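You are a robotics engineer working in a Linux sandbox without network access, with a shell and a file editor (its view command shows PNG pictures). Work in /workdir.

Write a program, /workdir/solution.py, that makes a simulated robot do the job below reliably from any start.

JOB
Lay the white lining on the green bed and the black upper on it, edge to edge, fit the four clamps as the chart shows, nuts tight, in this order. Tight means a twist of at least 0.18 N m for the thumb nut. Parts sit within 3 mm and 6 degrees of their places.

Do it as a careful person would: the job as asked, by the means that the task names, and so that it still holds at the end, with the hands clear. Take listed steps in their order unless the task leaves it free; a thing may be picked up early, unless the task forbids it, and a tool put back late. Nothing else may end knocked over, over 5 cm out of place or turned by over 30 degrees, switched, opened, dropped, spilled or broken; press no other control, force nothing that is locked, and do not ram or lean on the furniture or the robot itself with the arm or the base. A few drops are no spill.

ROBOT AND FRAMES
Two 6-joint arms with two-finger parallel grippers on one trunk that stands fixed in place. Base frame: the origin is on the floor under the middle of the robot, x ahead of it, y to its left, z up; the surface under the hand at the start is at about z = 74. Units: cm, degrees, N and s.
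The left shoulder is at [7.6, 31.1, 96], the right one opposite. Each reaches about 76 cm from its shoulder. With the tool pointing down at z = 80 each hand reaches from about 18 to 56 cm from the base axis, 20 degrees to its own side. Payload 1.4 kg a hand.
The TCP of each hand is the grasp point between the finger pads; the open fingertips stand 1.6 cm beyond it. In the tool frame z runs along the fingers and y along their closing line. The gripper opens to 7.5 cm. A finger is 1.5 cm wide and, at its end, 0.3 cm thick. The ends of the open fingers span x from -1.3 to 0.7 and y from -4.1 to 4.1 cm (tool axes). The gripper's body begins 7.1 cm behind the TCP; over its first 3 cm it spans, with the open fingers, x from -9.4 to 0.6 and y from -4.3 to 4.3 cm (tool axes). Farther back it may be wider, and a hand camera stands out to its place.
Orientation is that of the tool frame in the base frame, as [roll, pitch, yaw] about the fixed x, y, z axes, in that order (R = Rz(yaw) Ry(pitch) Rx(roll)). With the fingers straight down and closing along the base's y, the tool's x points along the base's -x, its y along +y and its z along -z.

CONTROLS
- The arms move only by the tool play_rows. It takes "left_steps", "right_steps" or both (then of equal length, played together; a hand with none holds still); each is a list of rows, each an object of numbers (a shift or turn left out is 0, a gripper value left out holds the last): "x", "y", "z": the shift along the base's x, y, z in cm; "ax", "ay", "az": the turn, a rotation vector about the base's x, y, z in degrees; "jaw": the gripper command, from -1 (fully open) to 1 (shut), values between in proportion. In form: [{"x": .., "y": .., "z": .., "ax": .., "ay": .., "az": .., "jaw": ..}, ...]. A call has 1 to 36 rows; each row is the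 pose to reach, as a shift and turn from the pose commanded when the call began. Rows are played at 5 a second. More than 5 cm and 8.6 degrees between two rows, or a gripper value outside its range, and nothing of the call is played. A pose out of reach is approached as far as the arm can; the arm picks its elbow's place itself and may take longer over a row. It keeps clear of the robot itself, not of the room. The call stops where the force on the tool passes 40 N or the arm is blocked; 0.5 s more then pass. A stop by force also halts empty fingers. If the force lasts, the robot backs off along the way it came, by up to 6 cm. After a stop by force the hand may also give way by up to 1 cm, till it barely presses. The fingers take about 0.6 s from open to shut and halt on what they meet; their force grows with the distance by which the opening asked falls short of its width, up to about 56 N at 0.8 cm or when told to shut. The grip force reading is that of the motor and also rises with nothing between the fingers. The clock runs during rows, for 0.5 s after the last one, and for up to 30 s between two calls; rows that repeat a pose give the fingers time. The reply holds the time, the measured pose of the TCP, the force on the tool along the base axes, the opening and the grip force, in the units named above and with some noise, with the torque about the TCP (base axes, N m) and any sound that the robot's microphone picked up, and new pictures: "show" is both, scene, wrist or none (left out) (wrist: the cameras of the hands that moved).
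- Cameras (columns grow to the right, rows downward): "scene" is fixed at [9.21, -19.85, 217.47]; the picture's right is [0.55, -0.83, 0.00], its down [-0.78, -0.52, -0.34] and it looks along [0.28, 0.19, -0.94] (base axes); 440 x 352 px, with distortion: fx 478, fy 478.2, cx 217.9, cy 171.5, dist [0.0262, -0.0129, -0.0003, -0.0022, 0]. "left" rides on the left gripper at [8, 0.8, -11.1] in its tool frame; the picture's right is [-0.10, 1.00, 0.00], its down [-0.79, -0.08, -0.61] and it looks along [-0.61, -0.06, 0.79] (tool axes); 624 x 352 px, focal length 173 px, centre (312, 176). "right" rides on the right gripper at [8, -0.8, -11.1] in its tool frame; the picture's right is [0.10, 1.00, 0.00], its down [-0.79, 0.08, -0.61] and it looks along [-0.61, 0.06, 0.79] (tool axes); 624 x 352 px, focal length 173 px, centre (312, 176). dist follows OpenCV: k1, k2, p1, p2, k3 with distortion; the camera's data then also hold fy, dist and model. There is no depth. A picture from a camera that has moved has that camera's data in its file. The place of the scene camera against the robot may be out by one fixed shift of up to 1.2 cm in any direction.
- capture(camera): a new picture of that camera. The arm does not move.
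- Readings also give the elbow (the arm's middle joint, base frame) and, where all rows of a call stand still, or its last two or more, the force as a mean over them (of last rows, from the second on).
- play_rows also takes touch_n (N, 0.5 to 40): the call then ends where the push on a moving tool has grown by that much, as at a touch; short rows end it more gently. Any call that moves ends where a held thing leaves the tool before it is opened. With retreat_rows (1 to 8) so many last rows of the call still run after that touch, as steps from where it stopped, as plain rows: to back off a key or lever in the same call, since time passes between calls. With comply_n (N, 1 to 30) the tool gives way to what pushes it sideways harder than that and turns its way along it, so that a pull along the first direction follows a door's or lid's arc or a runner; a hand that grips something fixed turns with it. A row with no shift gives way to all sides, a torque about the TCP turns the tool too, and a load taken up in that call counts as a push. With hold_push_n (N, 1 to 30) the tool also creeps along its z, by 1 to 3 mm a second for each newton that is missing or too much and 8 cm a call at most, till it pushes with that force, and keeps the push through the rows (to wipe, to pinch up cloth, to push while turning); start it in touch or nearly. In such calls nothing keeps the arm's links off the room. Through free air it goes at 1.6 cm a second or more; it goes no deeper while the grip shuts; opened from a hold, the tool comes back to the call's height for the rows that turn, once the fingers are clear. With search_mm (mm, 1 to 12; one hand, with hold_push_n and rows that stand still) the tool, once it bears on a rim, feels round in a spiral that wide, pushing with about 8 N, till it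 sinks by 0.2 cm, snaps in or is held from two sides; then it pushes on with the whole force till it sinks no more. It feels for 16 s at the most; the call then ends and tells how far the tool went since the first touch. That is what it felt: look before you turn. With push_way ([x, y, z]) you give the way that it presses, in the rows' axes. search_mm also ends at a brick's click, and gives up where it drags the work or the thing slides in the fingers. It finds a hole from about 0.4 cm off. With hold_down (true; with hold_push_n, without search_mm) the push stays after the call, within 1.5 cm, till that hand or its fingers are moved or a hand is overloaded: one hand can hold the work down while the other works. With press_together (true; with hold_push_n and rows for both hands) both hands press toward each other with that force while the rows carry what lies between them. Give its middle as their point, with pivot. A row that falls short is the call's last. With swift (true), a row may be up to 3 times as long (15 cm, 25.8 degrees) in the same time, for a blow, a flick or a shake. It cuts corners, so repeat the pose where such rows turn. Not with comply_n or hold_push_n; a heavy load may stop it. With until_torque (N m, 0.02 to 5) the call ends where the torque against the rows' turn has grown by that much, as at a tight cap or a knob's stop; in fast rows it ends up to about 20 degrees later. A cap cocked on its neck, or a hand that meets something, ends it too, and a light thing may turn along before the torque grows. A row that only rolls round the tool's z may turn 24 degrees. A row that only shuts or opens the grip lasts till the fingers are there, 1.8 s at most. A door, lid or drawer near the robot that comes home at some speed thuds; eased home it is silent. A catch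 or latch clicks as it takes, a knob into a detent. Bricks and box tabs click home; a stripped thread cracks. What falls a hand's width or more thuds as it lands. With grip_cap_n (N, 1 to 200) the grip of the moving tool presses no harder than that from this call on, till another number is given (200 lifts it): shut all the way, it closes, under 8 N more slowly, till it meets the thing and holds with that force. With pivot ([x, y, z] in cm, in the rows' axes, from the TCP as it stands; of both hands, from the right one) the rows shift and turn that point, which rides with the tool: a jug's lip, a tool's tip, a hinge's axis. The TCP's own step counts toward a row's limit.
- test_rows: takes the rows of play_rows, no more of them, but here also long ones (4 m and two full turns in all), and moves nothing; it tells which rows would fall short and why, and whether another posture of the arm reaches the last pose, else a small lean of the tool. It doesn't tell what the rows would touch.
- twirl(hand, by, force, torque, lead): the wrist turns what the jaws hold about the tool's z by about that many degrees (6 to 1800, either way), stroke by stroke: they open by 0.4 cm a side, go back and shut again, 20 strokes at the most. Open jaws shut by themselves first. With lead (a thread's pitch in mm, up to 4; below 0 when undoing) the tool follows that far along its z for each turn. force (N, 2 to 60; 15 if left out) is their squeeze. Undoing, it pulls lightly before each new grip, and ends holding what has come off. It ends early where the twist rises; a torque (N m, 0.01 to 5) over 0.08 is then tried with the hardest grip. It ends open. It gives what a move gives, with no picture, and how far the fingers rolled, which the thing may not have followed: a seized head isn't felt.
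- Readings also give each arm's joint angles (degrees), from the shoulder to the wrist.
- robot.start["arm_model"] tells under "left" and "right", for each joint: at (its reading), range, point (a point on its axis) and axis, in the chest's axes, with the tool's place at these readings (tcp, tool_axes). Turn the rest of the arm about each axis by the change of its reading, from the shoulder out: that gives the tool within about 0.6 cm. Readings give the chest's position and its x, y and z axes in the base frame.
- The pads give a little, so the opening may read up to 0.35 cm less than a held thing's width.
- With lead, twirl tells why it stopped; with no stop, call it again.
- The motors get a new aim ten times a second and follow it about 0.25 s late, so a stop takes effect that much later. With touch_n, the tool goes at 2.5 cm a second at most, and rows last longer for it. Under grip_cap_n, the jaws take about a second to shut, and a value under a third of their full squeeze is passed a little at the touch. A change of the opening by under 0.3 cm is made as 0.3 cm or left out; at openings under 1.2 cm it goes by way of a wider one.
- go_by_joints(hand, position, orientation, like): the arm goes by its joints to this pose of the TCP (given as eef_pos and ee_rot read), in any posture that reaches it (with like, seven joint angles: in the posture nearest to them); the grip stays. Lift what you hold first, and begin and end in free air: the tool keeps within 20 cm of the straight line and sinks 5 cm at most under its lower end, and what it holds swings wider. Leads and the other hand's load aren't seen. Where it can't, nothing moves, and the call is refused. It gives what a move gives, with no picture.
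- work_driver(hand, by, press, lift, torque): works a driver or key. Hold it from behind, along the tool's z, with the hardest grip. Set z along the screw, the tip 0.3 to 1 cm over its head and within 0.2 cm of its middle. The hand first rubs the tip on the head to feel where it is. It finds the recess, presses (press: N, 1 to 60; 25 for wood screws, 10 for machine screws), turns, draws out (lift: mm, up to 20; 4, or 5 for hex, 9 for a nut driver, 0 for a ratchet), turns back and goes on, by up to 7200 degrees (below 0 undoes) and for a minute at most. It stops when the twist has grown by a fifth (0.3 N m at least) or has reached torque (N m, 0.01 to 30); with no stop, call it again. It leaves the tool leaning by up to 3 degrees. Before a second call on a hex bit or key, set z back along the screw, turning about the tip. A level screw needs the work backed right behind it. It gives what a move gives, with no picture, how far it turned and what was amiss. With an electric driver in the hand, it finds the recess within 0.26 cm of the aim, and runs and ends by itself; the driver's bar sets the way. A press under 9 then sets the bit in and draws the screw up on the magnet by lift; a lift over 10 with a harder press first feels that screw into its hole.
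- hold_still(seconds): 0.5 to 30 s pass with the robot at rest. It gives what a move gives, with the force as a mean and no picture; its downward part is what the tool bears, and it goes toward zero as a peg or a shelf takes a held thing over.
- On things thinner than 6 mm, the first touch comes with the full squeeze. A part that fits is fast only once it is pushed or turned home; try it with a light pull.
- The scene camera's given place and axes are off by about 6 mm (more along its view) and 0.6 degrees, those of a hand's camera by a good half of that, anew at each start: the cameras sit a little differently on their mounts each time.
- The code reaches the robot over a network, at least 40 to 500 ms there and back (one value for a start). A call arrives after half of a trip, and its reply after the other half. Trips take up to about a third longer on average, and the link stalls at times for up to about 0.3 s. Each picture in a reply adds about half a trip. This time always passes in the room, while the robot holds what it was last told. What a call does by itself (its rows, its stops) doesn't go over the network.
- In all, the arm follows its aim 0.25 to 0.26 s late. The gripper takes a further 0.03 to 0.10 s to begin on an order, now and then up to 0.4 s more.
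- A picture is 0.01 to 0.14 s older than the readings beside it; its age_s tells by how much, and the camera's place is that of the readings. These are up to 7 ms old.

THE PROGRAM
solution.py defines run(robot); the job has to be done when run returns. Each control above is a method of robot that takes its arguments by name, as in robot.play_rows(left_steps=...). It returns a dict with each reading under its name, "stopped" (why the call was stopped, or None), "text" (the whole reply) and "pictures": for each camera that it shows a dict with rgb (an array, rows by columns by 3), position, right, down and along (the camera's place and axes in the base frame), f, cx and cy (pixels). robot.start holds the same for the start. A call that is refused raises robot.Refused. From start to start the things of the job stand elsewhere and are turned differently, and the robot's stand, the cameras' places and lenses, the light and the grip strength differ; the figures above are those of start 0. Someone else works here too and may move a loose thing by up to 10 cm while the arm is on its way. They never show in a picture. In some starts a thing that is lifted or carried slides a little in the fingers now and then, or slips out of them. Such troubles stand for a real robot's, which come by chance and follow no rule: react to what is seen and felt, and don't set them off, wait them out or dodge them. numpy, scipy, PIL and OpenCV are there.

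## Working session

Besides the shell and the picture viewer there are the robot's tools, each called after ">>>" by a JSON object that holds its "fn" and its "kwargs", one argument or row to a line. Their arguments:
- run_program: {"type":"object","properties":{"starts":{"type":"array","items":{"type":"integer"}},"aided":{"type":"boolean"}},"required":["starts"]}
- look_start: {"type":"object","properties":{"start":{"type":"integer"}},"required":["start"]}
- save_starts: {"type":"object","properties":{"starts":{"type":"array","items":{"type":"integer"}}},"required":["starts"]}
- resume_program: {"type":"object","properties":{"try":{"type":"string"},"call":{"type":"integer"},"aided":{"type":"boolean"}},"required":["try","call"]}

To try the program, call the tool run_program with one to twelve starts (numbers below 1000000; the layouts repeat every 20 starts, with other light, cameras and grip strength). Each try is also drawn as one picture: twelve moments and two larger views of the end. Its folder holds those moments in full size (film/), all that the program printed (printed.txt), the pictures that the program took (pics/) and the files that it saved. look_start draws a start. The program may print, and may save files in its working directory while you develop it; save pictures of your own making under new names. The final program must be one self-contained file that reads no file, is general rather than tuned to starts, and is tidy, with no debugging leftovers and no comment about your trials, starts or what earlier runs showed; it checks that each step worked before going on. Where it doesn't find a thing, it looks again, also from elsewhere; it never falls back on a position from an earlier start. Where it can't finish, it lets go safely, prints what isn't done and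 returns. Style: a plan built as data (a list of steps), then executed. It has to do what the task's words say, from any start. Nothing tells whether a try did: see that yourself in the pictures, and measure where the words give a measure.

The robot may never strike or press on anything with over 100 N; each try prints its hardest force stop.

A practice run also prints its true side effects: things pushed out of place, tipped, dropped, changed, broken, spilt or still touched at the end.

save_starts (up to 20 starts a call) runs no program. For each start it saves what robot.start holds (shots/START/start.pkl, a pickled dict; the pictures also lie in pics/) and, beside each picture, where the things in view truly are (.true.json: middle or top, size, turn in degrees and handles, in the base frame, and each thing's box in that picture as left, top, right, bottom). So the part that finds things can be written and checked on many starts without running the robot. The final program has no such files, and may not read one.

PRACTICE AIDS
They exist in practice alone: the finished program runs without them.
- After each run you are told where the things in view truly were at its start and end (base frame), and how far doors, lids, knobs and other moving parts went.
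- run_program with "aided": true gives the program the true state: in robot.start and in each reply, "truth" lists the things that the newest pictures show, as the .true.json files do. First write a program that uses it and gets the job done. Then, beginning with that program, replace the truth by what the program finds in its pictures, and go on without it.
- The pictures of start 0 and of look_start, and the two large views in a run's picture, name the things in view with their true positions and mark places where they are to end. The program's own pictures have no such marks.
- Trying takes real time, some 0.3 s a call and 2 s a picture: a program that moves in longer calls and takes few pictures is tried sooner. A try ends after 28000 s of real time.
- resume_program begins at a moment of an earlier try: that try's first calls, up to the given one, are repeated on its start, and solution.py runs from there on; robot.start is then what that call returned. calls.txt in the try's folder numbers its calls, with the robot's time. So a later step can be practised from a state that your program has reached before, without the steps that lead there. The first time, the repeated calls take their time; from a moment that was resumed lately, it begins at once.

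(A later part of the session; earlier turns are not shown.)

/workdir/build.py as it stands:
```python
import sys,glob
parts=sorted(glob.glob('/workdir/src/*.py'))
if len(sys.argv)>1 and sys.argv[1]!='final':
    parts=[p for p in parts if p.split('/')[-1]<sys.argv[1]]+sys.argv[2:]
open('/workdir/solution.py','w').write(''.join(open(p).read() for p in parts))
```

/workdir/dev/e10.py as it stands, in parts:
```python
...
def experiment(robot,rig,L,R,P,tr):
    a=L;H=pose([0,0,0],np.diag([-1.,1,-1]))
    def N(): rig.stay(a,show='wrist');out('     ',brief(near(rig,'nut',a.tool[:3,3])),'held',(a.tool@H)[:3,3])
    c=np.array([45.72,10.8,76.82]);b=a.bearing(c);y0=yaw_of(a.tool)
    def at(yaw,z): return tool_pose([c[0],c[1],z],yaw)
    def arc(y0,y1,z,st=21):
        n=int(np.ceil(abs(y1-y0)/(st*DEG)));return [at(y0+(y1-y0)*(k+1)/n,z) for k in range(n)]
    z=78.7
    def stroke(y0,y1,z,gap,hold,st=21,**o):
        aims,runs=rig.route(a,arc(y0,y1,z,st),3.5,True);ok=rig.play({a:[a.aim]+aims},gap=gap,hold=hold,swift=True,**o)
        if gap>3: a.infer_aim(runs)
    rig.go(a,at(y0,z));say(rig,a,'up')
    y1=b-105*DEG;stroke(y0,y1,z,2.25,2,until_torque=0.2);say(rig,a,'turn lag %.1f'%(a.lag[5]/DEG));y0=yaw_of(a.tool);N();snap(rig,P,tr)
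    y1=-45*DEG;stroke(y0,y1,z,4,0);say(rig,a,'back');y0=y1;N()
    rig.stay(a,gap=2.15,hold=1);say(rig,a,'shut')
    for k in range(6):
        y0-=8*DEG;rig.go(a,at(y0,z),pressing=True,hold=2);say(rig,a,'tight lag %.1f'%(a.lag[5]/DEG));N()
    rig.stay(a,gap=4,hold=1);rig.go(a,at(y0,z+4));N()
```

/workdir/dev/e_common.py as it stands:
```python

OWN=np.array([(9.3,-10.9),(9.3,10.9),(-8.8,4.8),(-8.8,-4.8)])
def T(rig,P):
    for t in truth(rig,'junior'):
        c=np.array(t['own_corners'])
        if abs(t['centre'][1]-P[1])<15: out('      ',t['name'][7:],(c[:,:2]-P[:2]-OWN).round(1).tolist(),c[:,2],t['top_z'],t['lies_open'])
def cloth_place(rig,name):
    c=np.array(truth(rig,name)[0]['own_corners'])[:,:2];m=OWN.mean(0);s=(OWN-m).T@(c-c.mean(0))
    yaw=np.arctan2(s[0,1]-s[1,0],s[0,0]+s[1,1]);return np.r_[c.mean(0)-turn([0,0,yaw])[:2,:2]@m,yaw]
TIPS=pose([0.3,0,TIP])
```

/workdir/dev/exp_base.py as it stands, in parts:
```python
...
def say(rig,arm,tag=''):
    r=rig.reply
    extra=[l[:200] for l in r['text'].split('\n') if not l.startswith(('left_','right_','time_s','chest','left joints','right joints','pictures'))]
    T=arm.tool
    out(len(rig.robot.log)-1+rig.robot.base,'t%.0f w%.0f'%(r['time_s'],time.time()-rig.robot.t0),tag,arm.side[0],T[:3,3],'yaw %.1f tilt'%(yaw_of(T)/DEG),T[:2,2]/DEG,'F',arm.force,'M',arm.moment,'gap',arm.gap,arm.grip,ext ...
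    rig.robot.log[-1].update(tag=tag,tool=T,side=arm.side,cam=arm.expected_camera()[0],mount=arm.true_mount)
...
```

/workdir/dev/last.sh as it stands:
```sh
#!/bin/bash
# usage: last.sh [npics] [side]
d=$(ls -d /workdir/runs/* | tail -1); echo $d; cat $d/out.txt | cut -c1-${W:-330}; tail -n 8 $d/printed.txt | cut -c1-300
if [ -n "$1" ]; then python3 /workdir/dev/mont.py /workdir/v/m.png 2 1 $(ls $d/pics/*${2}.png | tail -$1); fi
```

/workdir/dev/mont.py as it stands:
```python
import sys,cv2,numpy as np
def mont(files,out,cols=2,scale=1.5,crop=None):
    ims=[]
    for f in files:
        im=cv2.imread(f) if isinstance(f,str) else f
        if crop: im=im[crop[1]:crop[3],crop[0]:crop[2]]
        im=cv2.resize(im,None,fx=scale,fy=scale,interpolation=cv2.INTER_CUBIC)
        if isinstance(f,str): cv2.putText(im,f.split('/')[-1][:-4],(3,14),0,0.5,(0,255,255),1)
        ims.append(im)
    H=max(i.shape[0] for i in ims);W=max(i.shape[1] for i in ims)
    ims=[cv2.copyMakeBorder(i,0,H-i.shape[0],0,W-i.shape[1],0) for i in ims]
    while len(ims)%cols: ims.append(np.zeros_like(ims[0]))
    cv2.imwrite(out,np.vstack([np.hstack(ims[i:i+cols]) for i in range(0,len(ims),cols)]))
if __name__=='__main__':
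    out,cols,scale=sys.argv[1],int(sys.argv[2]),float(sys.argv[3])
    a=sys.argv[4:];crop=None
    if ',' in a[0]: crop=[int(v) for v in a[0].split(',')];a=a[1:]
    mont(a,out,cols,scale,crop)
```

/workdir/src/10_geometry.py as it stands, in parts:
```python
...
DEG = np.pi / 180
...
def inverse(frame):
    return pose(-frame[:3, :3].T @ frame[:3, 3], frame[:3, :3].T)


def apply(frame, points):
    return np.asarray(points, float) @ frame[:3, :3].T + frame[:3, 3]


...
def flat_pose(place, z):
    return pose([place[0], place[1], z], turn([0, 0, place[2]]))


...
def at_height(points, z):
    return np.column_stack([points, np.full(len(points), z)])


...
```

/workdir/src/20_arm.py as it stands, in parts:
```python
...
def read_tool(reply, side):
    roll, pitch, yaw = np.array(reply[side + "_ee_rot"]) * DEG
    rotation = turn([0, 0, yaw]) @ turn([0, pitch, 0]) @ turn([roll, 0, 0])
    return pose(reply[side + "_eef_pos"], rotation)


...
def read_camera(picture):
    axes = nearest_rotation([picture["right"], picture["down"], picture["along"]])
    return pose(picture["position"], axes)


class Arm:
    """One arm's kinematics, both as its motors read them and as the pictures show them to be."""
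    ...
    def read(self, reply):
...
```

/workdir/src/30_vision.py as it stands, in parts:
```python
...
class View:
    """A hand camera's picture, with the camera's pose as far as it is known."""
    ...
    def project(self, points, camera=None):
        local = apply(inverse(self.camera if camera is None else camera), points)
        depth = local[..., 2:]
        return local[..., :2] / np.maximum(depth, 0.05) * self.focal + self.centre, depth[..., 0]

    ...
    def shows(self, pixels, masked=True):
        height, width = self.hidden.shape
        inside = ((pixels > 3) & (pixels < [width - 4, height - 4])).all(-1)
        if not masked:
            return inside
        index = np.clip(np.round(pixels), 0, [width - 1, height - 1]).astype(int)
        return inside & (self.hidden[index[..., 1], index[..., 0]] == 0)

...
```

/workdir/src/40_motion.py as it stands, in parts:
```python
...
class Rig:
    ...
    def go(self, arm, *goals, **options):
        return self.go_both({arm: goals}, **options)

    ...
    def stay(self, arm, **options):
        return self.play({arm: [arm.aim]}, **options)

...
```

>>> {"fn": "resume_program", "kwargs": {
  "try": "024_start0",
  "call": 160,
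  "aided": true
}}

```text
start 0: the program ran to its end; ended at 361 s after 21 calls; force stops 0; side effects: none; picture: runs/025_start0/film.png
truly, at the start (base frame, cm): junior lining middle [40.2, 31.0, 74.1], its own corners [[48.5, 20.1, 74.1], [48.5, 41.9, 74.1], [30.4, 35.8, 74.1], [30.4, 26.2, 74.1]], 100% lying open; junior upper middle [40.2, -32.0, 74.2], its own corners [[48.5, -42.9, 74.2], [48.5, -21.1, 74.2], [30.4, -27.2, 74.2], [30.4, -36.8, 74.2]], 100% lying open; finger clamp middle [55.5, 37.9, 74.8], turned -83.0 degrees; finger clamp middle [68.3, 33.4, 74.8], turned -142.0 degrees; finger clamp middle [62.4, 7.2, 74.8], turned 144.0 degrees; finger clamp middle [54.7, 21.6, 74.8], turned -54.0 degrees; thumb nut middle [55.5, -23.7, 74.7], turned -59.0 degrees; thumb nut middle [59.7, -44.7, 74.7], turned -146.0 degrees; thumb nut middle [64.9, -9.4, 74.7], turned -104.0 degrees; thumb nut middle [52.1, -35.3, 74.7], turned 144.0 degrees
truly, at the end (base frame, cm): junior lining middle [43.4, -0.9, 75.2], its own corners [[51.6, -11.9, 75.2], [51.4, 10.3, 75.2], [33.6, 3.5, 75.2], [33.8, -5.5, 75.2]], 100% lying open; junior upper middle [43.6, -1.0, 75.5], its own corners [[51.8, -11.9, 75.5], [51.9, 10.0, 75.5], [34.0, 3.6, 75.6], [33.8, -5.6, 75.7]], 100% lying open; finger clamp middle [45.8, 11.0, 75.6], turned 102.0 degrees; finger clamp middle [68.3, 33.4, 74.8], turned -142.0 degrees; finger clamp middle [62.4, 7.2, 74.8], turned 144.0 degrees; finger clamp middle [54.7, 21.6, 74.8], turned -54.0 degrees; thumb nut middle [55.5, -23.7, 74.7], turned -59.0 degrees; thumb nut middle [59.7, -44.7, 74.7], turned -146.0 degrees; thumb nut middle [64.9, -9.4, 74.7], turned -104.0 degrees; thumb nut middle [45.8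, 10.9, 77.1], turned -42.0 degrees; left insole middle [39.4, -53.6, 75.2], turned -90.0 degrees; insole rest middle [39.3, -53.7, 74.5], turned -90.0 degrees; chart middle [78.1, 4.1, 87.3], turned -90.0 degrees; side pad middle [54.5, -53.5, 74.4], turned -90.0 degrees; left midsole middle [39.4, -63.4, 74.7], turned -90.0 degrees; ball pad middle [54.5, -59.0, 74.4], turned -90.0 degrees
```

```bash
cd /workdir; W=330 dev/last.sh
```

```text
/workdir/runs/025_start0
161 t335 w1 up l [45.54 10.77 78.64] yaw 78.3 tilt [-0.44  0.25] F [-0.9 -0.6 -2.6] M [-0.07 -0.04  0.03] gap 4.03 0.0 
162 t340 w11 turn lag -0.9 l [45.85 10.86 78.68] yaw -129.9 tilt [-0.23 -0.34] F [ 7.21 -2.91  0.03] M [-0.13  0.02  0.13] gap 2.52 16.4 
      {'centre': [45.8, 10.9, 77.1], 'yaw': -39.0, 'tilt': 0, 'foot_top_z': [76.4, 77.8]} held [45.85 10.86 78.68]
SNAP 163
164 t342 w17 back l [45.64 10.75 78.56] yaw -45.2 tilt [-0.16  0.1 ] F [-6.   3.2  2.7] M [-0.1   0.   -0.07] gap 4.03 0.1 
      {'centre': [45.8, 10.9, 77.1], 'yaw': -39.0, 'tilt': 0, 'foot_top_z': [76.4, 77.8]} held [45.66 10.77 78.58]
166 t345 w20 shut l [45.87 10.97 78.57] yaw -45.0 tilt [0.35 0.64] F [-5.7   2.92  0.28] M [ 0.01 -0.02  0.01] gap 2.47 19.5 
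167 t346 w23 tight lag -1.2 l [45.82 10.94 78.57] yaw -51.7 tilt [ 0.05 -0.25] F [10.72 -5.22 -2.17] M [ 0.11 -0.01  0.23] gap 2.5 21.4 
      {'centre': [45.8, 10.9, 77.1], 'yaw': -39.0, 'tilt': 0, 'foot_top_z': [76.4, 77.8]} held [45.82 10.94 78.57]
169 t348 w28 tight lag -0.9 l [45.83 10.97 78.6 ] yaw -60.1 tilt [ 0.04 -0.17] F [10.52 -4.72 -2.14] M [0.02 0.09 0.23] gap 2.52 21.3 
      {'centre': [45.8, 10.9, 77.1], 'yaw': -39.0, 'tilt': 0, 'foot_top_z': [76.4, 77.8]} held [45.83 10.97 78.6 ]
171 t350 w35 tight lag -0.6 l [45.83 10.92 78.6 ] yaw -68.4 tilt [ 0.21 -0.38] F [ 2.49 -1.19 -3.05] M [-0.04 -0.14  0.06] gap 2.47 19.5 
      {'centre': [45.8, 10.9, 77.1], 'yaw': -39.0, 'tilt': 0, 'foot_top_z': [76.4, 77.8]} held [45.85 10.92 78.58]
173 t353 w40 tight lag -1.2 l [45.87 10.8  78.58] yaw -75.8 tilt [ 0.37 -0.61] F [ 7.04 -3.04 -2.12] M [-0.15 -0.07  0.32] gap 2.42 17.0 
      {'centre': [45.8, 10.9, 77.1], 'yaw': -39.0, 'tilt': 0, 'foot_top_z': [76.4, 77.8]} held [45.9  10.79 78.6 ]
175 t355 w46 tight lag -1.7 l [45.91 10.77 78.59] yaw -83.4 tilt [ 0.6  -0.59] F [ 9.35 -5.12 -2.08] M [-0.08  0.06  0.24] gap 2.45 19.0 
      {'centre': [45.8, 10.9, 77.1], 'yaw': -42.0, 'tilt': 0, 'foot_top_z': [76.4, 77.8]} held [45.88 10.8  78.59]
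177 t357 w52 tight lag -1.3 l [45.88 10.87 78.6 ] yaw -91.8 tilt [ 0.13 -0.06] F [ 7.78 -4.58 -2.97] M [-0.06 -0.1   0.26] gap 2.5 21.4 
      {'centre': [45.8, 10.9, 77.1], 'yaw': -42.0, 'tilt': 0, 'foot_top_z': [76.4, 77.8]} held [45.88 10.87 78.6 ]
      {'centre': [45.8, 10.9, 77.1], 'yaw': -42.0, 'tilt': 0, 'foot_top_z': [76.4, 77.8]} held [45.86 10.85 82.65]
```

```bash
cd /workdir; python3 - <<'EOF'
s=open('dev/e10.py').read()
i=s.index("    rig.go(a,at(y0,z));say(rig,a,'up')")
s=s[:i]+'''    c[:2]=45.85,10.88
    y1=-30*DEG;stroke(y0,y1,z,4,0);say(rig,a,'back');y0=y1;N()
    rig.stay(a,gap=0,hold=1);say(rig,a,'shut')
    for k in range(12):
        y0-=(2 if k<6 else 8)*DEG;rig.go(a,at(y0,z),pressing=True,hold=2);say(rig,a,'tight lag %.1f'%(a.lag[5]/DEG))
        if k%2:N()
    rig.stay(a,gap=4,hold=1);rig.go(a,at(y0,z+4));N()
'''
open('dev/e10.py','w').write(s)
EOF
python3 build.py 50 dev/exp_base.py dev/e_common.py dev/e10.py; echo "025_start0 163" > dev/resume.txt
```

```text
(no output)
```

>>> {"fn": "resume_program", "kwargs": {
  "try": "025_start0",
  "call": 163,
  "aided": true
}}

```text
start 0: the program ran to its end; ended at 368 s after 24 calls; force stops 0; side effects: none; picture: runs/026_start0/film.png
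truly, at the start (base frame, cm): junior lining middle [40.2, 31.0, 74.1], its own corners [[48.5, 20.1, 74.1], [48.5, 41.9, 74.1], [30.4, 35.8, 74.1], [30.4, 26.2, 74.1]], 100% lying open; junior upper middle [40.2, -32.0, 74.2], its own corners [[48.5, -42.9, 74.2], [48.5, -21.1, 74.2], [30.4, -27.2, 74.2], [30.4, -36.8, 74.2]], 100% lying open; finger clamp middle [55.5, 37.9, 74.8], turned -83.0 degrees; finger clamp middle [68.3, 33.4, 74.8], turned -142.0 degrees; finger clamp middle [62.4, 7.2, 74.8], turned 144.0 degrees; finger clamp middle [54.7, 21.6, 74.8], turned -54.0 degrees; thumb nut middle [55.5, -23.7, 74.7], turned -59.0 degrees; thumb nut middle [59.7, -44.7, 74.7], turned -146.0 degrees; thumb nut middle [64.9, -9.4, 74.7], turned -104.0 degrees; thumb nut middle [52.1, -35.3, 74.7], turned 144.0 degrees
truly, at the end (base frame, cm): junior lining middle [43.4, -0.9, 75.2], its own corners [[51.6, -11.9, 75.2], [51.4, 10.3, 75.2], [33.6, 3.5, 75.2], [33.8, -5.5, 75.2]], 100% lying open; junior upper middle [43.6, -1.0, 75.5], its own corners [[51.8, -11.9, 75.5], [51.9, 10.0, 75.5], [34.0, 3.6, 75.6], [33.8, -5.6, 75.7]], 100% lying open; finger clamp middle [45.8, 11.0, 75.6], turned 102.0 degrees; finger clamp middle [68.3, 33.4, 74.8], turned -142.0 degrees; finger clamp middle [62.4, 7.2, 74.8], turned 144.0 degrees; finger clamp middle [54.7, 21.6, 74.8], turned -54.0 degrees; thumb nut middle [55.5, -23.7, 74.7], turned -59.0 degrees; thumb nut middle [59.7, -44.7, 74.7], turned -146.0 degrees; thumb nut middle [64.9, -9.4, 74.7], turned -104.0 degrees; thumb nut middle [45.8, 10.9, 77.1], turned -60.0 degrees; left insole middle [39.4, -53.6, 75.2], turned -90.0 degrees; insole rest middle [39.3, -53.7, 74.5], turned -90.0 degrees;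 chart middle [78.1, 4.1, 87.3], turned -90.0 degrees; side pad middle [54.5, -53.5, 74.4], turned -90.0 degrees; left midsole middle [39.4, -63.4, 74.7], turned -90.0 degrees; ball pad middle [54.5, -59.0, 74.4], turned -90.0 degrees
```

```bash
cd /workdir; W=230 dev/last.sh
```

```text
/workdir/runs/026_start0
164 t342 w3 back l [45.82 10.87 78.54] yaw -30.3 tilt [0.06 0.09] F [ 2.6 -2.3 -0.7] M [-0.01  0.05 -0.06] gap 4.03 0.1 
      {'centre': [45.8, 10.9, 77.1], 'yaw': -39.0, 'tilt': 0, 'foot_top_z': [76.4, 77.8]} held [45.78 10.88 78.52]
166 t344 w7 shut l [45.77 11.06 78.51] yaw -30.4 tilt [-0.33  0.49] F [-8.79  3.42  0.58] M [ 0.08 -0.16 -0.09] gap 2.45 55.8 
167 t346 w9 tight lag -0.9 l [45.77 11.04 78.51] yaw -31.3 tilt [-0.18  0.18] F [ 3.32 -2.02 -2.79] M [ 0.19 -0.09  0.13] gap 2.45 56.1 
168 t347 w12 tight lag -1.2 l [45.81 10.97 78.53] yaw -32.9 tilt [-0.03 -0.01] F [ 0.96 -0.5  -3.71] M [ 0.09 -0.02  0.13] gap 2.42 56.0 
      {'centre': [45.8, 10.9, 77.1], 'yaw': -39.0, 'tilt': 0, 'foot_top_z': [76.4, 77.8]} held [45.81 10.97 78.53]
170 t349 w18 tight lag -0.7 l [45.83 10.95 78.55] yaw -35.5 tilt [-0.06  0.07] F [-1.38  0.96 -5.24] M [-0.05  0.    0.13] gap 2.4 56.1 
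171 t350 w21 tight lag -1.3 l [45.89 10.95 78.54] yaw -36.8 tilt [-0.06 -0.1 ] F [ 0.06 -0.09 -4.82] M [ 0.02 -0.04  0.24] gap 2.4 55.8 
      {'centre': [45.8, 10.9, 77.1], 'yaw': -39.0, 'tilt': 0, 'foot_top_z': [76.4, 77.8]} held [45.88 10.94 78.57]
173 t352 w27 tight lag -1.7 l [45.83 10.94 78.56] yaw -38.4 tilt [-0.14  0.02] F [ 3.34 -1.26 -3.32] M [ 0.   -0.01  0.29] gap 2.4 56.0 
174 t353 w29 tight lag -2.0 l [45.91 10.86 78.5 ] yaw -40.1 tilt [ 0.26 -0.33] F [10.76 -4.57 -3.64] M [0.1  0.05 0.29] gap 2.4 56.1 
      {'centre': [45.8, 10.9, 77.1], 'yaw': -41.0, 'tilt': 0, 'foot_top_z': [76.4, 77.8]} held [45.91 10.86 78.5 ]
176 t356 w35 tight lag -2.3 l [45.89 10.89 78.51] yaw -47.7 tilt [-0.14 -0.14] F [11.94 -6.48 -3.97] M [ 0.26 -0.03  0.38] gap 2.38 55.3 
177 t357 w38 tight lag -3.6 l [45.96 10.83 78.5 ] yaw -54.3 tilt [ 0.42 -0.51] F [10.36 -6.1  -2.71] M [ 0.15 -0.05  0.53] gap 2.4 55.9 
      {'centre': [45.8, 10.9, 77.1], 'yaw': -53.0, 'tilt': 0, 'foot_top_z': [76.4, 77.8]} held [45.95 10.83 78.51]
179 t359 w45 tight lag -4.5 l [45.91 10.85 78.51] yaw -61.4 tilt [ 0.47 -0.53] F [ 9.94 -5.87 -2.51] M [ 0.03 -0.12  0.66] gap 2.4 56.3 
180 t361 w49 tight lag -4.3 l [45.86 10.92 78.51] yaw -69.5 tilt [ 0.09 -0.47] F [ 3.41 -2.33 -3.73] M [-0.03 -0.25  0.68] gap 2.47 56.2 
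      {'centre': [45.8, 10.9, 77.1], 'yaw': -59.0, 'tilt': 0, 'foot_top_z': [76.4, 77.8]} held [45.87 10.92 78.51]
182 t363 w55 tight lag -2.5 l [45.88 10.97 78.5 ] yaw -79.5 tilt [ 0.09 -0.09] F [ 9.23 -5.83 -2.27] M [ 0.02 -0.07  0.38] gap 2.47 55.8 
183 t364 w58 tight lag -1.4 l [45.85 10.83 78.52] yaw -88.8 tilt [ 0.06 -0.46] F [ 5.22 -2.59 -2.49] M [-0.08  0.    0.21] gap 2.42 56.1 
      {'centre': [45.8, 10.9, 77.1], 'yaw': -60.0, 'tilt': 0, 'foot_top_z': [76.4, 77.8]} held [45.85 10.83 78.53]
      {'centre': [45.8, 10.9, 77.1], 'yaw': -60.0, 'tilt': 0, 'foot_top_z': [76.4, 77.8]} held [45.98 10.97 82.7 ]
```

```bash
cd /workdir
python3 dev/mont.py v/m.png 3 1.2 shots/{2,3,4,9,14,19}/pics/000_scene.png; python3 dev/mont.py v/m2.png 2 1 shots/{3,14,19}/pics/000_{left,right}.png; python3 dev/mont.py v/m3.png 2 1 runs/019_start0/film/{07,11}_*.png runs/021_start0/film/{07,11}_*.png
```

```text
(no output)
```

View /workdir/v/m.png

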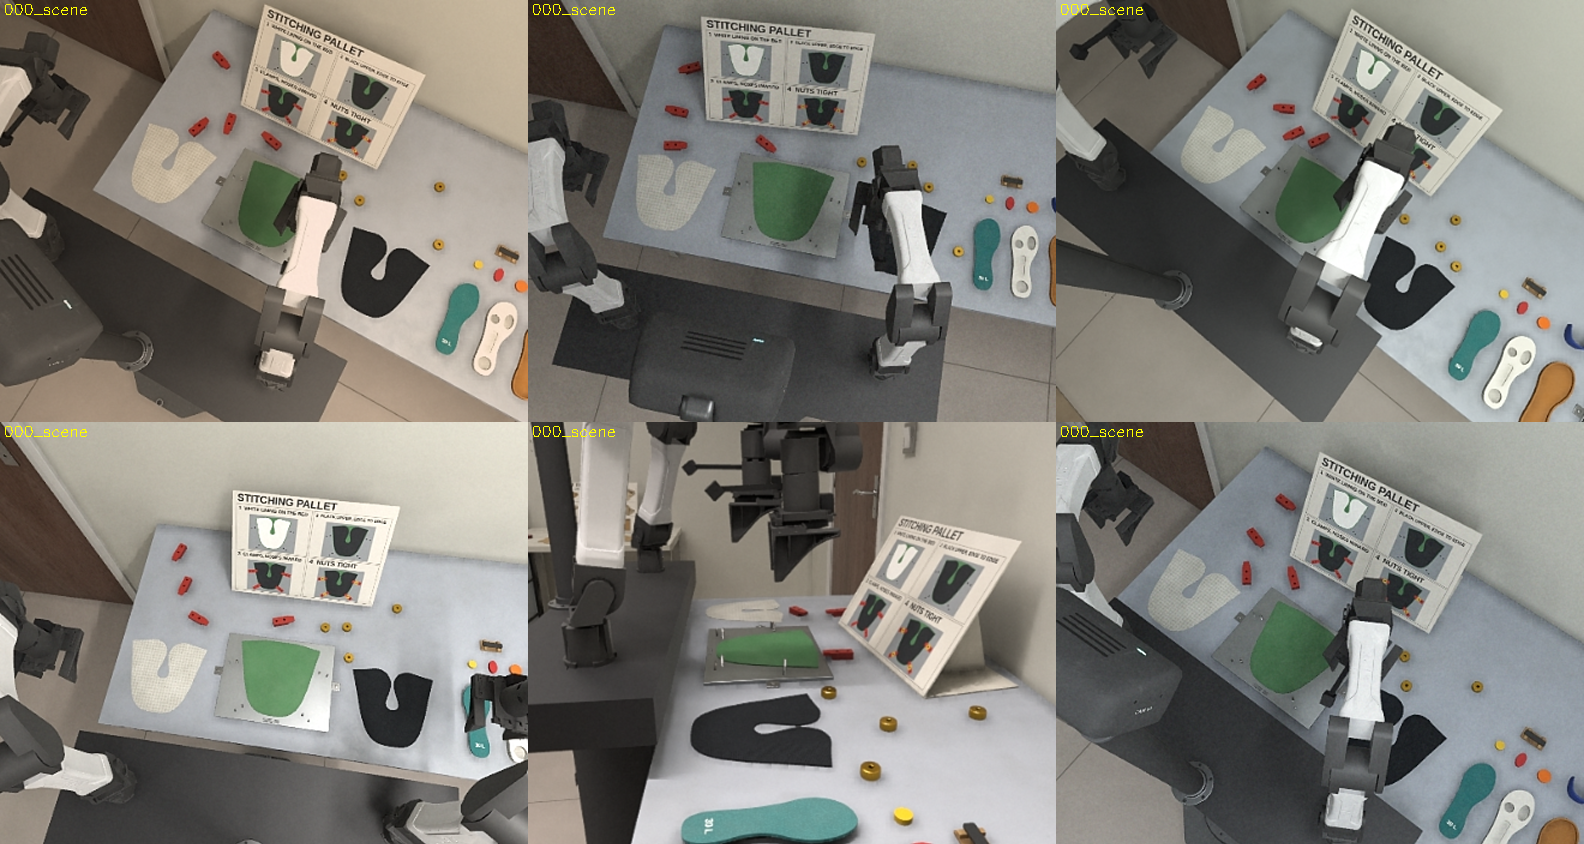

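View /workdir/v/m2.png

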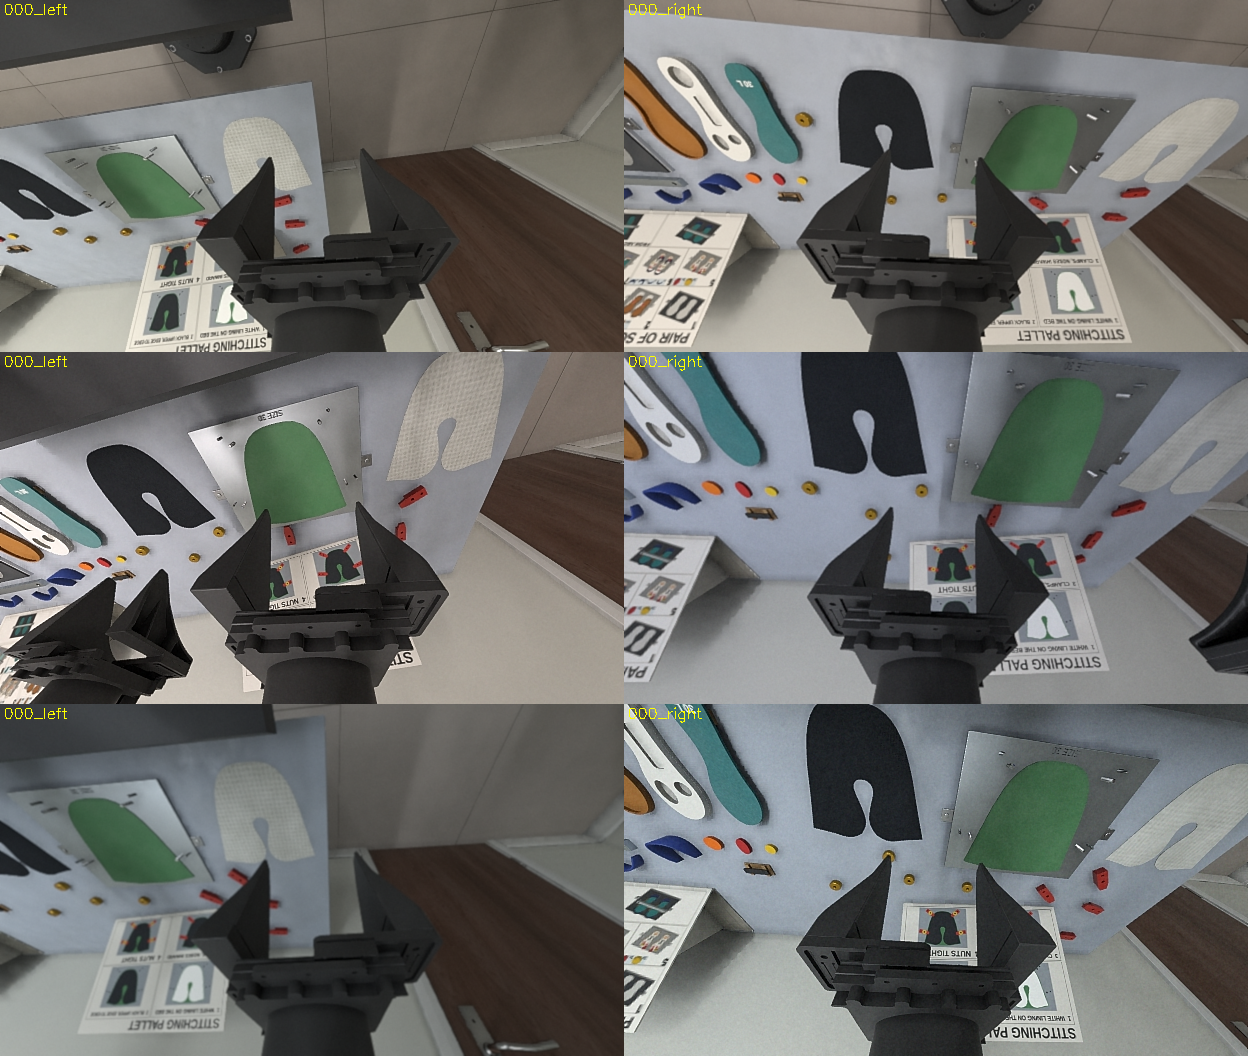

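View /workdir/v/m3.png

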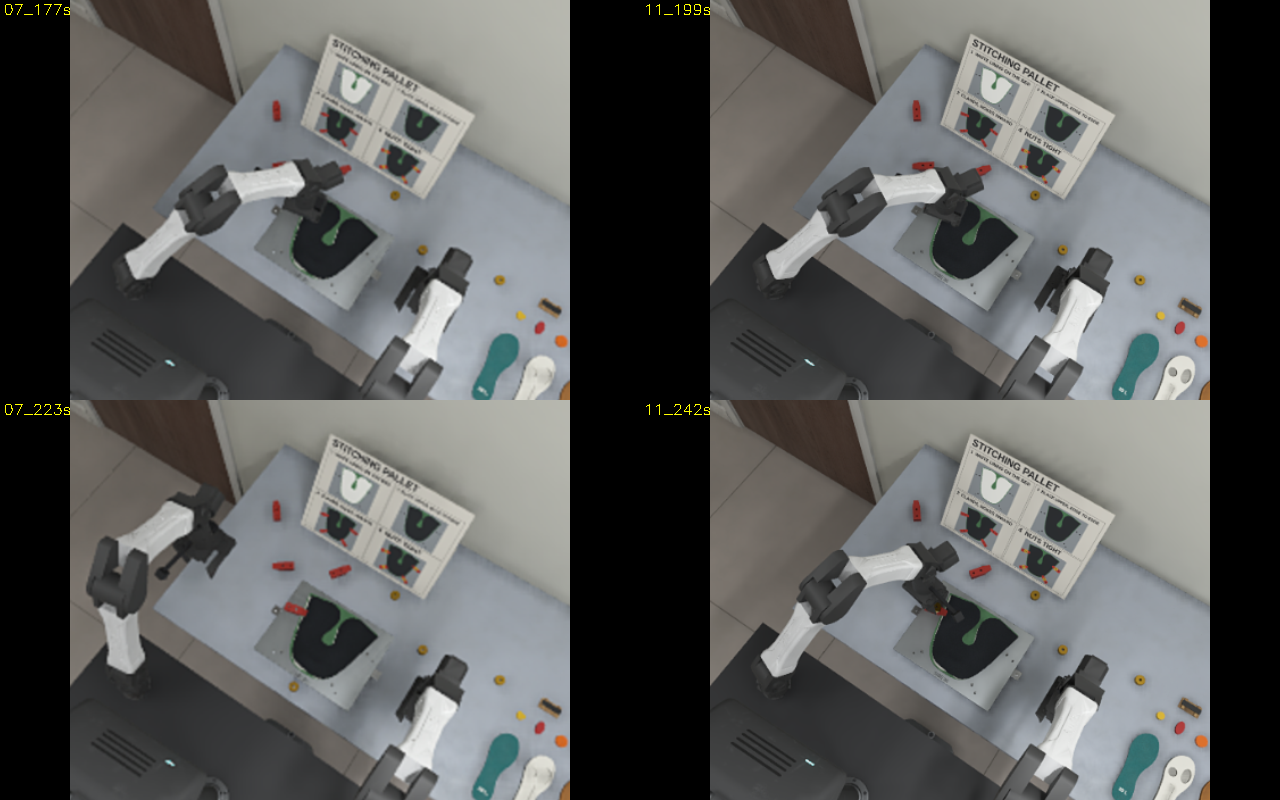

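```bash
cd /workdir; cat > dev/hand.py <<'EOF'
import pickle,numpy as np,glob,json
exec(''.join(open(p).read() for p in sorted(glob.glob('src/*.py'))[:4]))
np.set_printoptions(precision=2,suppress=True,linewidth=200)
for S in range(20):
    st=pickle.load(open(f'shots/{S}/start.pkl','rb'));p=st['pictures']['scene'];print(S,np.array(p['position']),np.array(p['along']),round(p['f']),round(st['pictures']['left']['f']),st['pictures']['left']['rgb'].shape,np.round(st['left_eef_pos']),np.round(st['right_eef_pos']),Arm(st,'left').mount[:3,3])
st=pickle.load(open('shots/14/start.pkl','rb'));p=st['pictures']['scene'];C=read_camera(p)
K=6;im=cv2.resize(p['rgb'][:150,90:310,::-1],None,fx=K,fy=K,interpolation=cv2.INTER_CUBIC)
def pr(P): l=apply(inverse(C),P);return ((l[:,:2]/l[:,2:]*p['f']+[p['cx']-90,p['cy']]+0.5)*K).astype(int)
T=read_tool(st,'right')
for x in range(-10,13,2):
    q=pr(apply(T,[[x,0,2],[x,0,-24]]));cv2.line(im,tuple(q[0]),tuple(q[1]),(0,0,255) if x==0 else (0,255,255),1)
for z in range(-24,3,2):
    q=pr(apply(T,[[-10,0,z],[12,0,z]]));cv2.line(im,tuple(q[0]),tuple(q[1]),(0,0,255) if z==0 else (0,255,255),1)
q=pr(apply(T,[Arm(st,'right').mount[:3,3]]));cv2.circle(im,tuple(q[0]),5,(255,0,0),2)
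cv2.imwrite('v/m.png',im)
EOF
python3 dev/hand.py; python3 dev/mont.py v/m2.png 2 4 410,0,560,110 runs/019_start0/pics/11{0,6}_left.png;  ls runs/019_start0/pics/*left.png | head
```

```text
0 [  9.21 -19.85 217.47] [ 0.28  0.19 -0.94] 478 173 (352, 624, 3) [26. 47. 97.] [ 31. -14.  97.] [  8.09   0.87 -11.13]
1 [ 12.67 -10.23 182.68] [ 0.3   0.11 -0.95] 346 173 (352, 624, 3) [31. 12. 99.] [ 25. -48. 100.] [  7.98   0.71 -11.14]
2 [  5.34 -28.95 213.54] [ 0.26  0.14 -0.96] 454 173 (352, 624, 3) [30. 40. 97.] [ 33. -22.  97.] [  8.13   0.82 -11.14]
3 [  0.46  -8.75 219.82] [ 0.28  0.05 -0.96] 474 173 (352, 624, 3) [28. 44. 99.] [ 33. -22.  97.] [  8.06   0.71 -11.12]
4 [  8.31 -29.63 180.36] [ 0.22  0.17 -0.96] 338 173 (352, 624, 3) [30. 39. 96.] [ 31. -24.  97.] [  8.14   0.79 -11.13]
5 [  0.77 -29.64 213.25] [ 0.22  0.19 -0.96] 468 173 (352, 624, 3) [ 26.  46. 101.] [ 32. -11.  97.] [  7.99   0.77 -11.11]
6 [ 17.44  11.84 178.52] [ 0.28 -0.22 -0.94] 373 173 (352, 624, 3) [ 25.  10. 101.] [ 26. -47.  96.] [  8.1    0.85 -11.12]
7 [  3.41  34.52 168.23] [ 0.4  -0.47 -0.79] 419 173 (352, 624, 3) [28. 43. 96.] [ 23. -49.  96.] [  8.03   0.88 -11.12]
8 [  8.64 -32.7  183.04] [ 0.27  0.25 -0.93] 385 173 (352, 624, 3) [ 30.  41. 101.] [ 22. -50.  96.] [  8.04   0.72 -11.15]
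9 [ 10.68  -2.56 178.91] [ 0.37  0.06 -0.93] 322 173 (352, 624, 3) [26. 47. 97.] [ 26. -46.  96.] [  8.15   0.77 -11.14]
10 [ -12.23 -104.25  159.15] [ 0.34  0.74 -0.58] 478 173 (352, 624, 3) [34. 21. 97.] [32. -9. 97.] [  7.95   0.82 -11.13]
11 [-12.13 -12.43 209.83] [ 0.34  0.02 -0.94] 478 173 (352, 624, 3) [27.  2. 97.] [ 34. -27.  97.] [  8.07   0.88 -11.12]
12 [ -1.17 -25.4  215.86] [ 0.26  0.15 -0.96] 455 173 (352, 624, 3) [28. 43. 96.] [ 35. -19.  97.] [  7.9    0.8  -11.14]
13 [ 17.8  -67.33 142.35] [ 0.26  0.71 -0.65] 406 173 (352, 624, 3) [ 26.  47. 100.] [ 32. -10.  97.] [  8.12   0.81 -11.16]
14 [ 25.31 -96.7  113.25] [ 0.1   0.94 -0.32] 408 173 (352, 624, 3) [27.  3. 99.] [ 33. -21.  97.] [  8.16   0.85 -11.15]
15 [  8.12  -6.48 181.28] [ 0.31  0.13 -0.94] 364 173 (352, 624, 3) [ 26.  47. 101.] [ 27. -45.  96.] [  8.04   0.86 -11.15]
16 [ 11.58 -17.38 177.73] [ 0.3   0.17 -0.94] 450 173 (352, 624, 3) [ 25.  10. 101.] [ 26. -46.  96.] [  8.06   0.66 -11.15]
17 [  8.1   -0.15 178.7 ] [ 0.33 -0.01 -0.94] 355 173 (352, 624, 3) [25. 48. 96.] [ 27. -44.  96.] [  8.13   0.72 -11.13]
18 [  9.79 -83.35 124.1 ] [ 0.31  0.85 -0.43] 435 173 (352, 624, 3) [32. 10. 97.] [ 29. -16. 103.] [  7.99   0.74 -11.13]
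19 [ -2.02 -30.09 208.84] [ 0.3   0.23 -0.92] 478 173 (352, 624, 3) [25. 48. 98.] [ 30. -14.  97.] [  7.94   0.79 -11.13]
runs/019_start0/pics/103_left.png
runs/019_start0/pics/104_left.png
runs/019_start0/pics/107_left.png
runs/019_start0/pics/108_left.png
runs/019_start0/pics/109_left.png
runs/019_start0/pics/110_left.png
runs/019_start0/pics/112_left.png
runs/019_start0/pics/113_left.png
runs/019_start0/pics/114_left.png
runs/019_start0/pics/115_left.png
```

View /workdir/v/m.png

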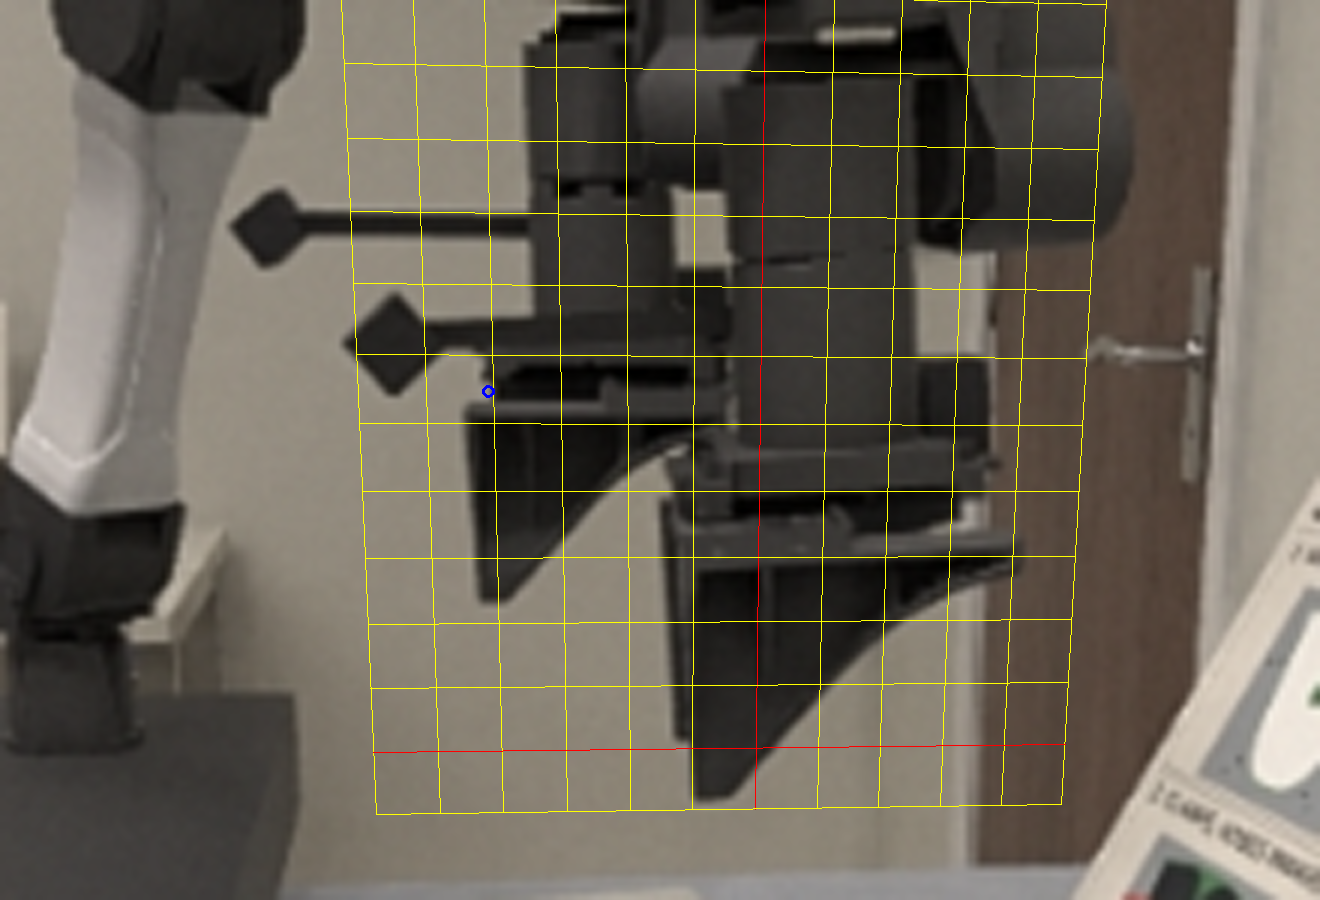

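```bash
cd /workdir; cat > dev/clampfit.py <<'EOF'
import pickle,numpy as np,glob,json,sys
exec(''.join(open(p).read() for p in sorted(glob.glob('src/*.py'))[:4]))
np.set_printoptions(precision=2,suppress=True,linewidth=200)
def prism(poly,z0,z1): return np.vstack([at_height(poly,z0),at_height(poly,z1)])
BODY=prism(np.array([(-3.1,-1.1),(0.85,-1.1),(0.85,1.1),(-3.1,1.1)]),0,1.6)
NOSE=prism(np.array([(0.85,-1.1),(3.1,-0.7),(3.1,0.7),(0.85,1.1)]),0.8,1.6)
tiles=[]
for run,idx,side in [('019_start0',[2,3,4,6,13],'left'),('024_start0',[3,8],'left'),('021_start0',[21],'left')]:
    L=pickle.load(open(f'runs/{run}/log.pkl','rb'))
    for i in idx:
        e=L[i];p=e['r']['pictures'].get(side)
        if p is None: continue
        j=i
        while 'cam' not in L[j] and j>0: j-=1
        if 'cam' not in L[j]: continue
        v=View(p,L[j]['cam'],None,L[j]['mount'],3)
        for t in e['r']['truth']:
            if 'clamp' not in t['name']: continue
            F=flat_pose([*t['centre'][:2],t['yaw']*DEG+np.pi],t['centre'][2]-0.8)
            px,d=v.project(apply(F,BODY))
            if d.mean()>17 or not v.shows(px.mean(0)[None],False)[0]: continue
            c=v.project(apply(F,[[0,0,0.8]]))[0][0];x0,y0=np.round(c-50).astype(int);K=4
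            im=cv2.warpAffine(p['rgb'][:,:,::-1],np.float32([[K,0,-x0*K],[0,K,-y0*K]]),(100*K,100*K),flags=cv2.INTER_CUBIC)
            im=(255*(im/255.)**0.7).astype(np.uint8)
            for S in (BODY,NOSE):
                for q in (v.project(apply(F,S))[0]-[x0,y0])*K: cv2.circle(im,tuple(np.round(q).astype(int)),2,(0,255,0),-1)
            for q in (v.project(apply(F,[[0,0,1.6],[-2.2,0,1.6]]))[0]-[x0,y0])*K: cv2.circle(im,tuple(np.round(q).astype(int)),2,(255,255,0),-1)
            tiles.append(im)
tiles=(tiles+[tiles[0]*0]*12)[:12]
cv2.imwrite('v/m.png',np.vstack([np.hstack(tiles[k:k+4]) for k in (0,4,8)]))
EOF
python3 dev/clampfit.py
```

```text
(no output)
```

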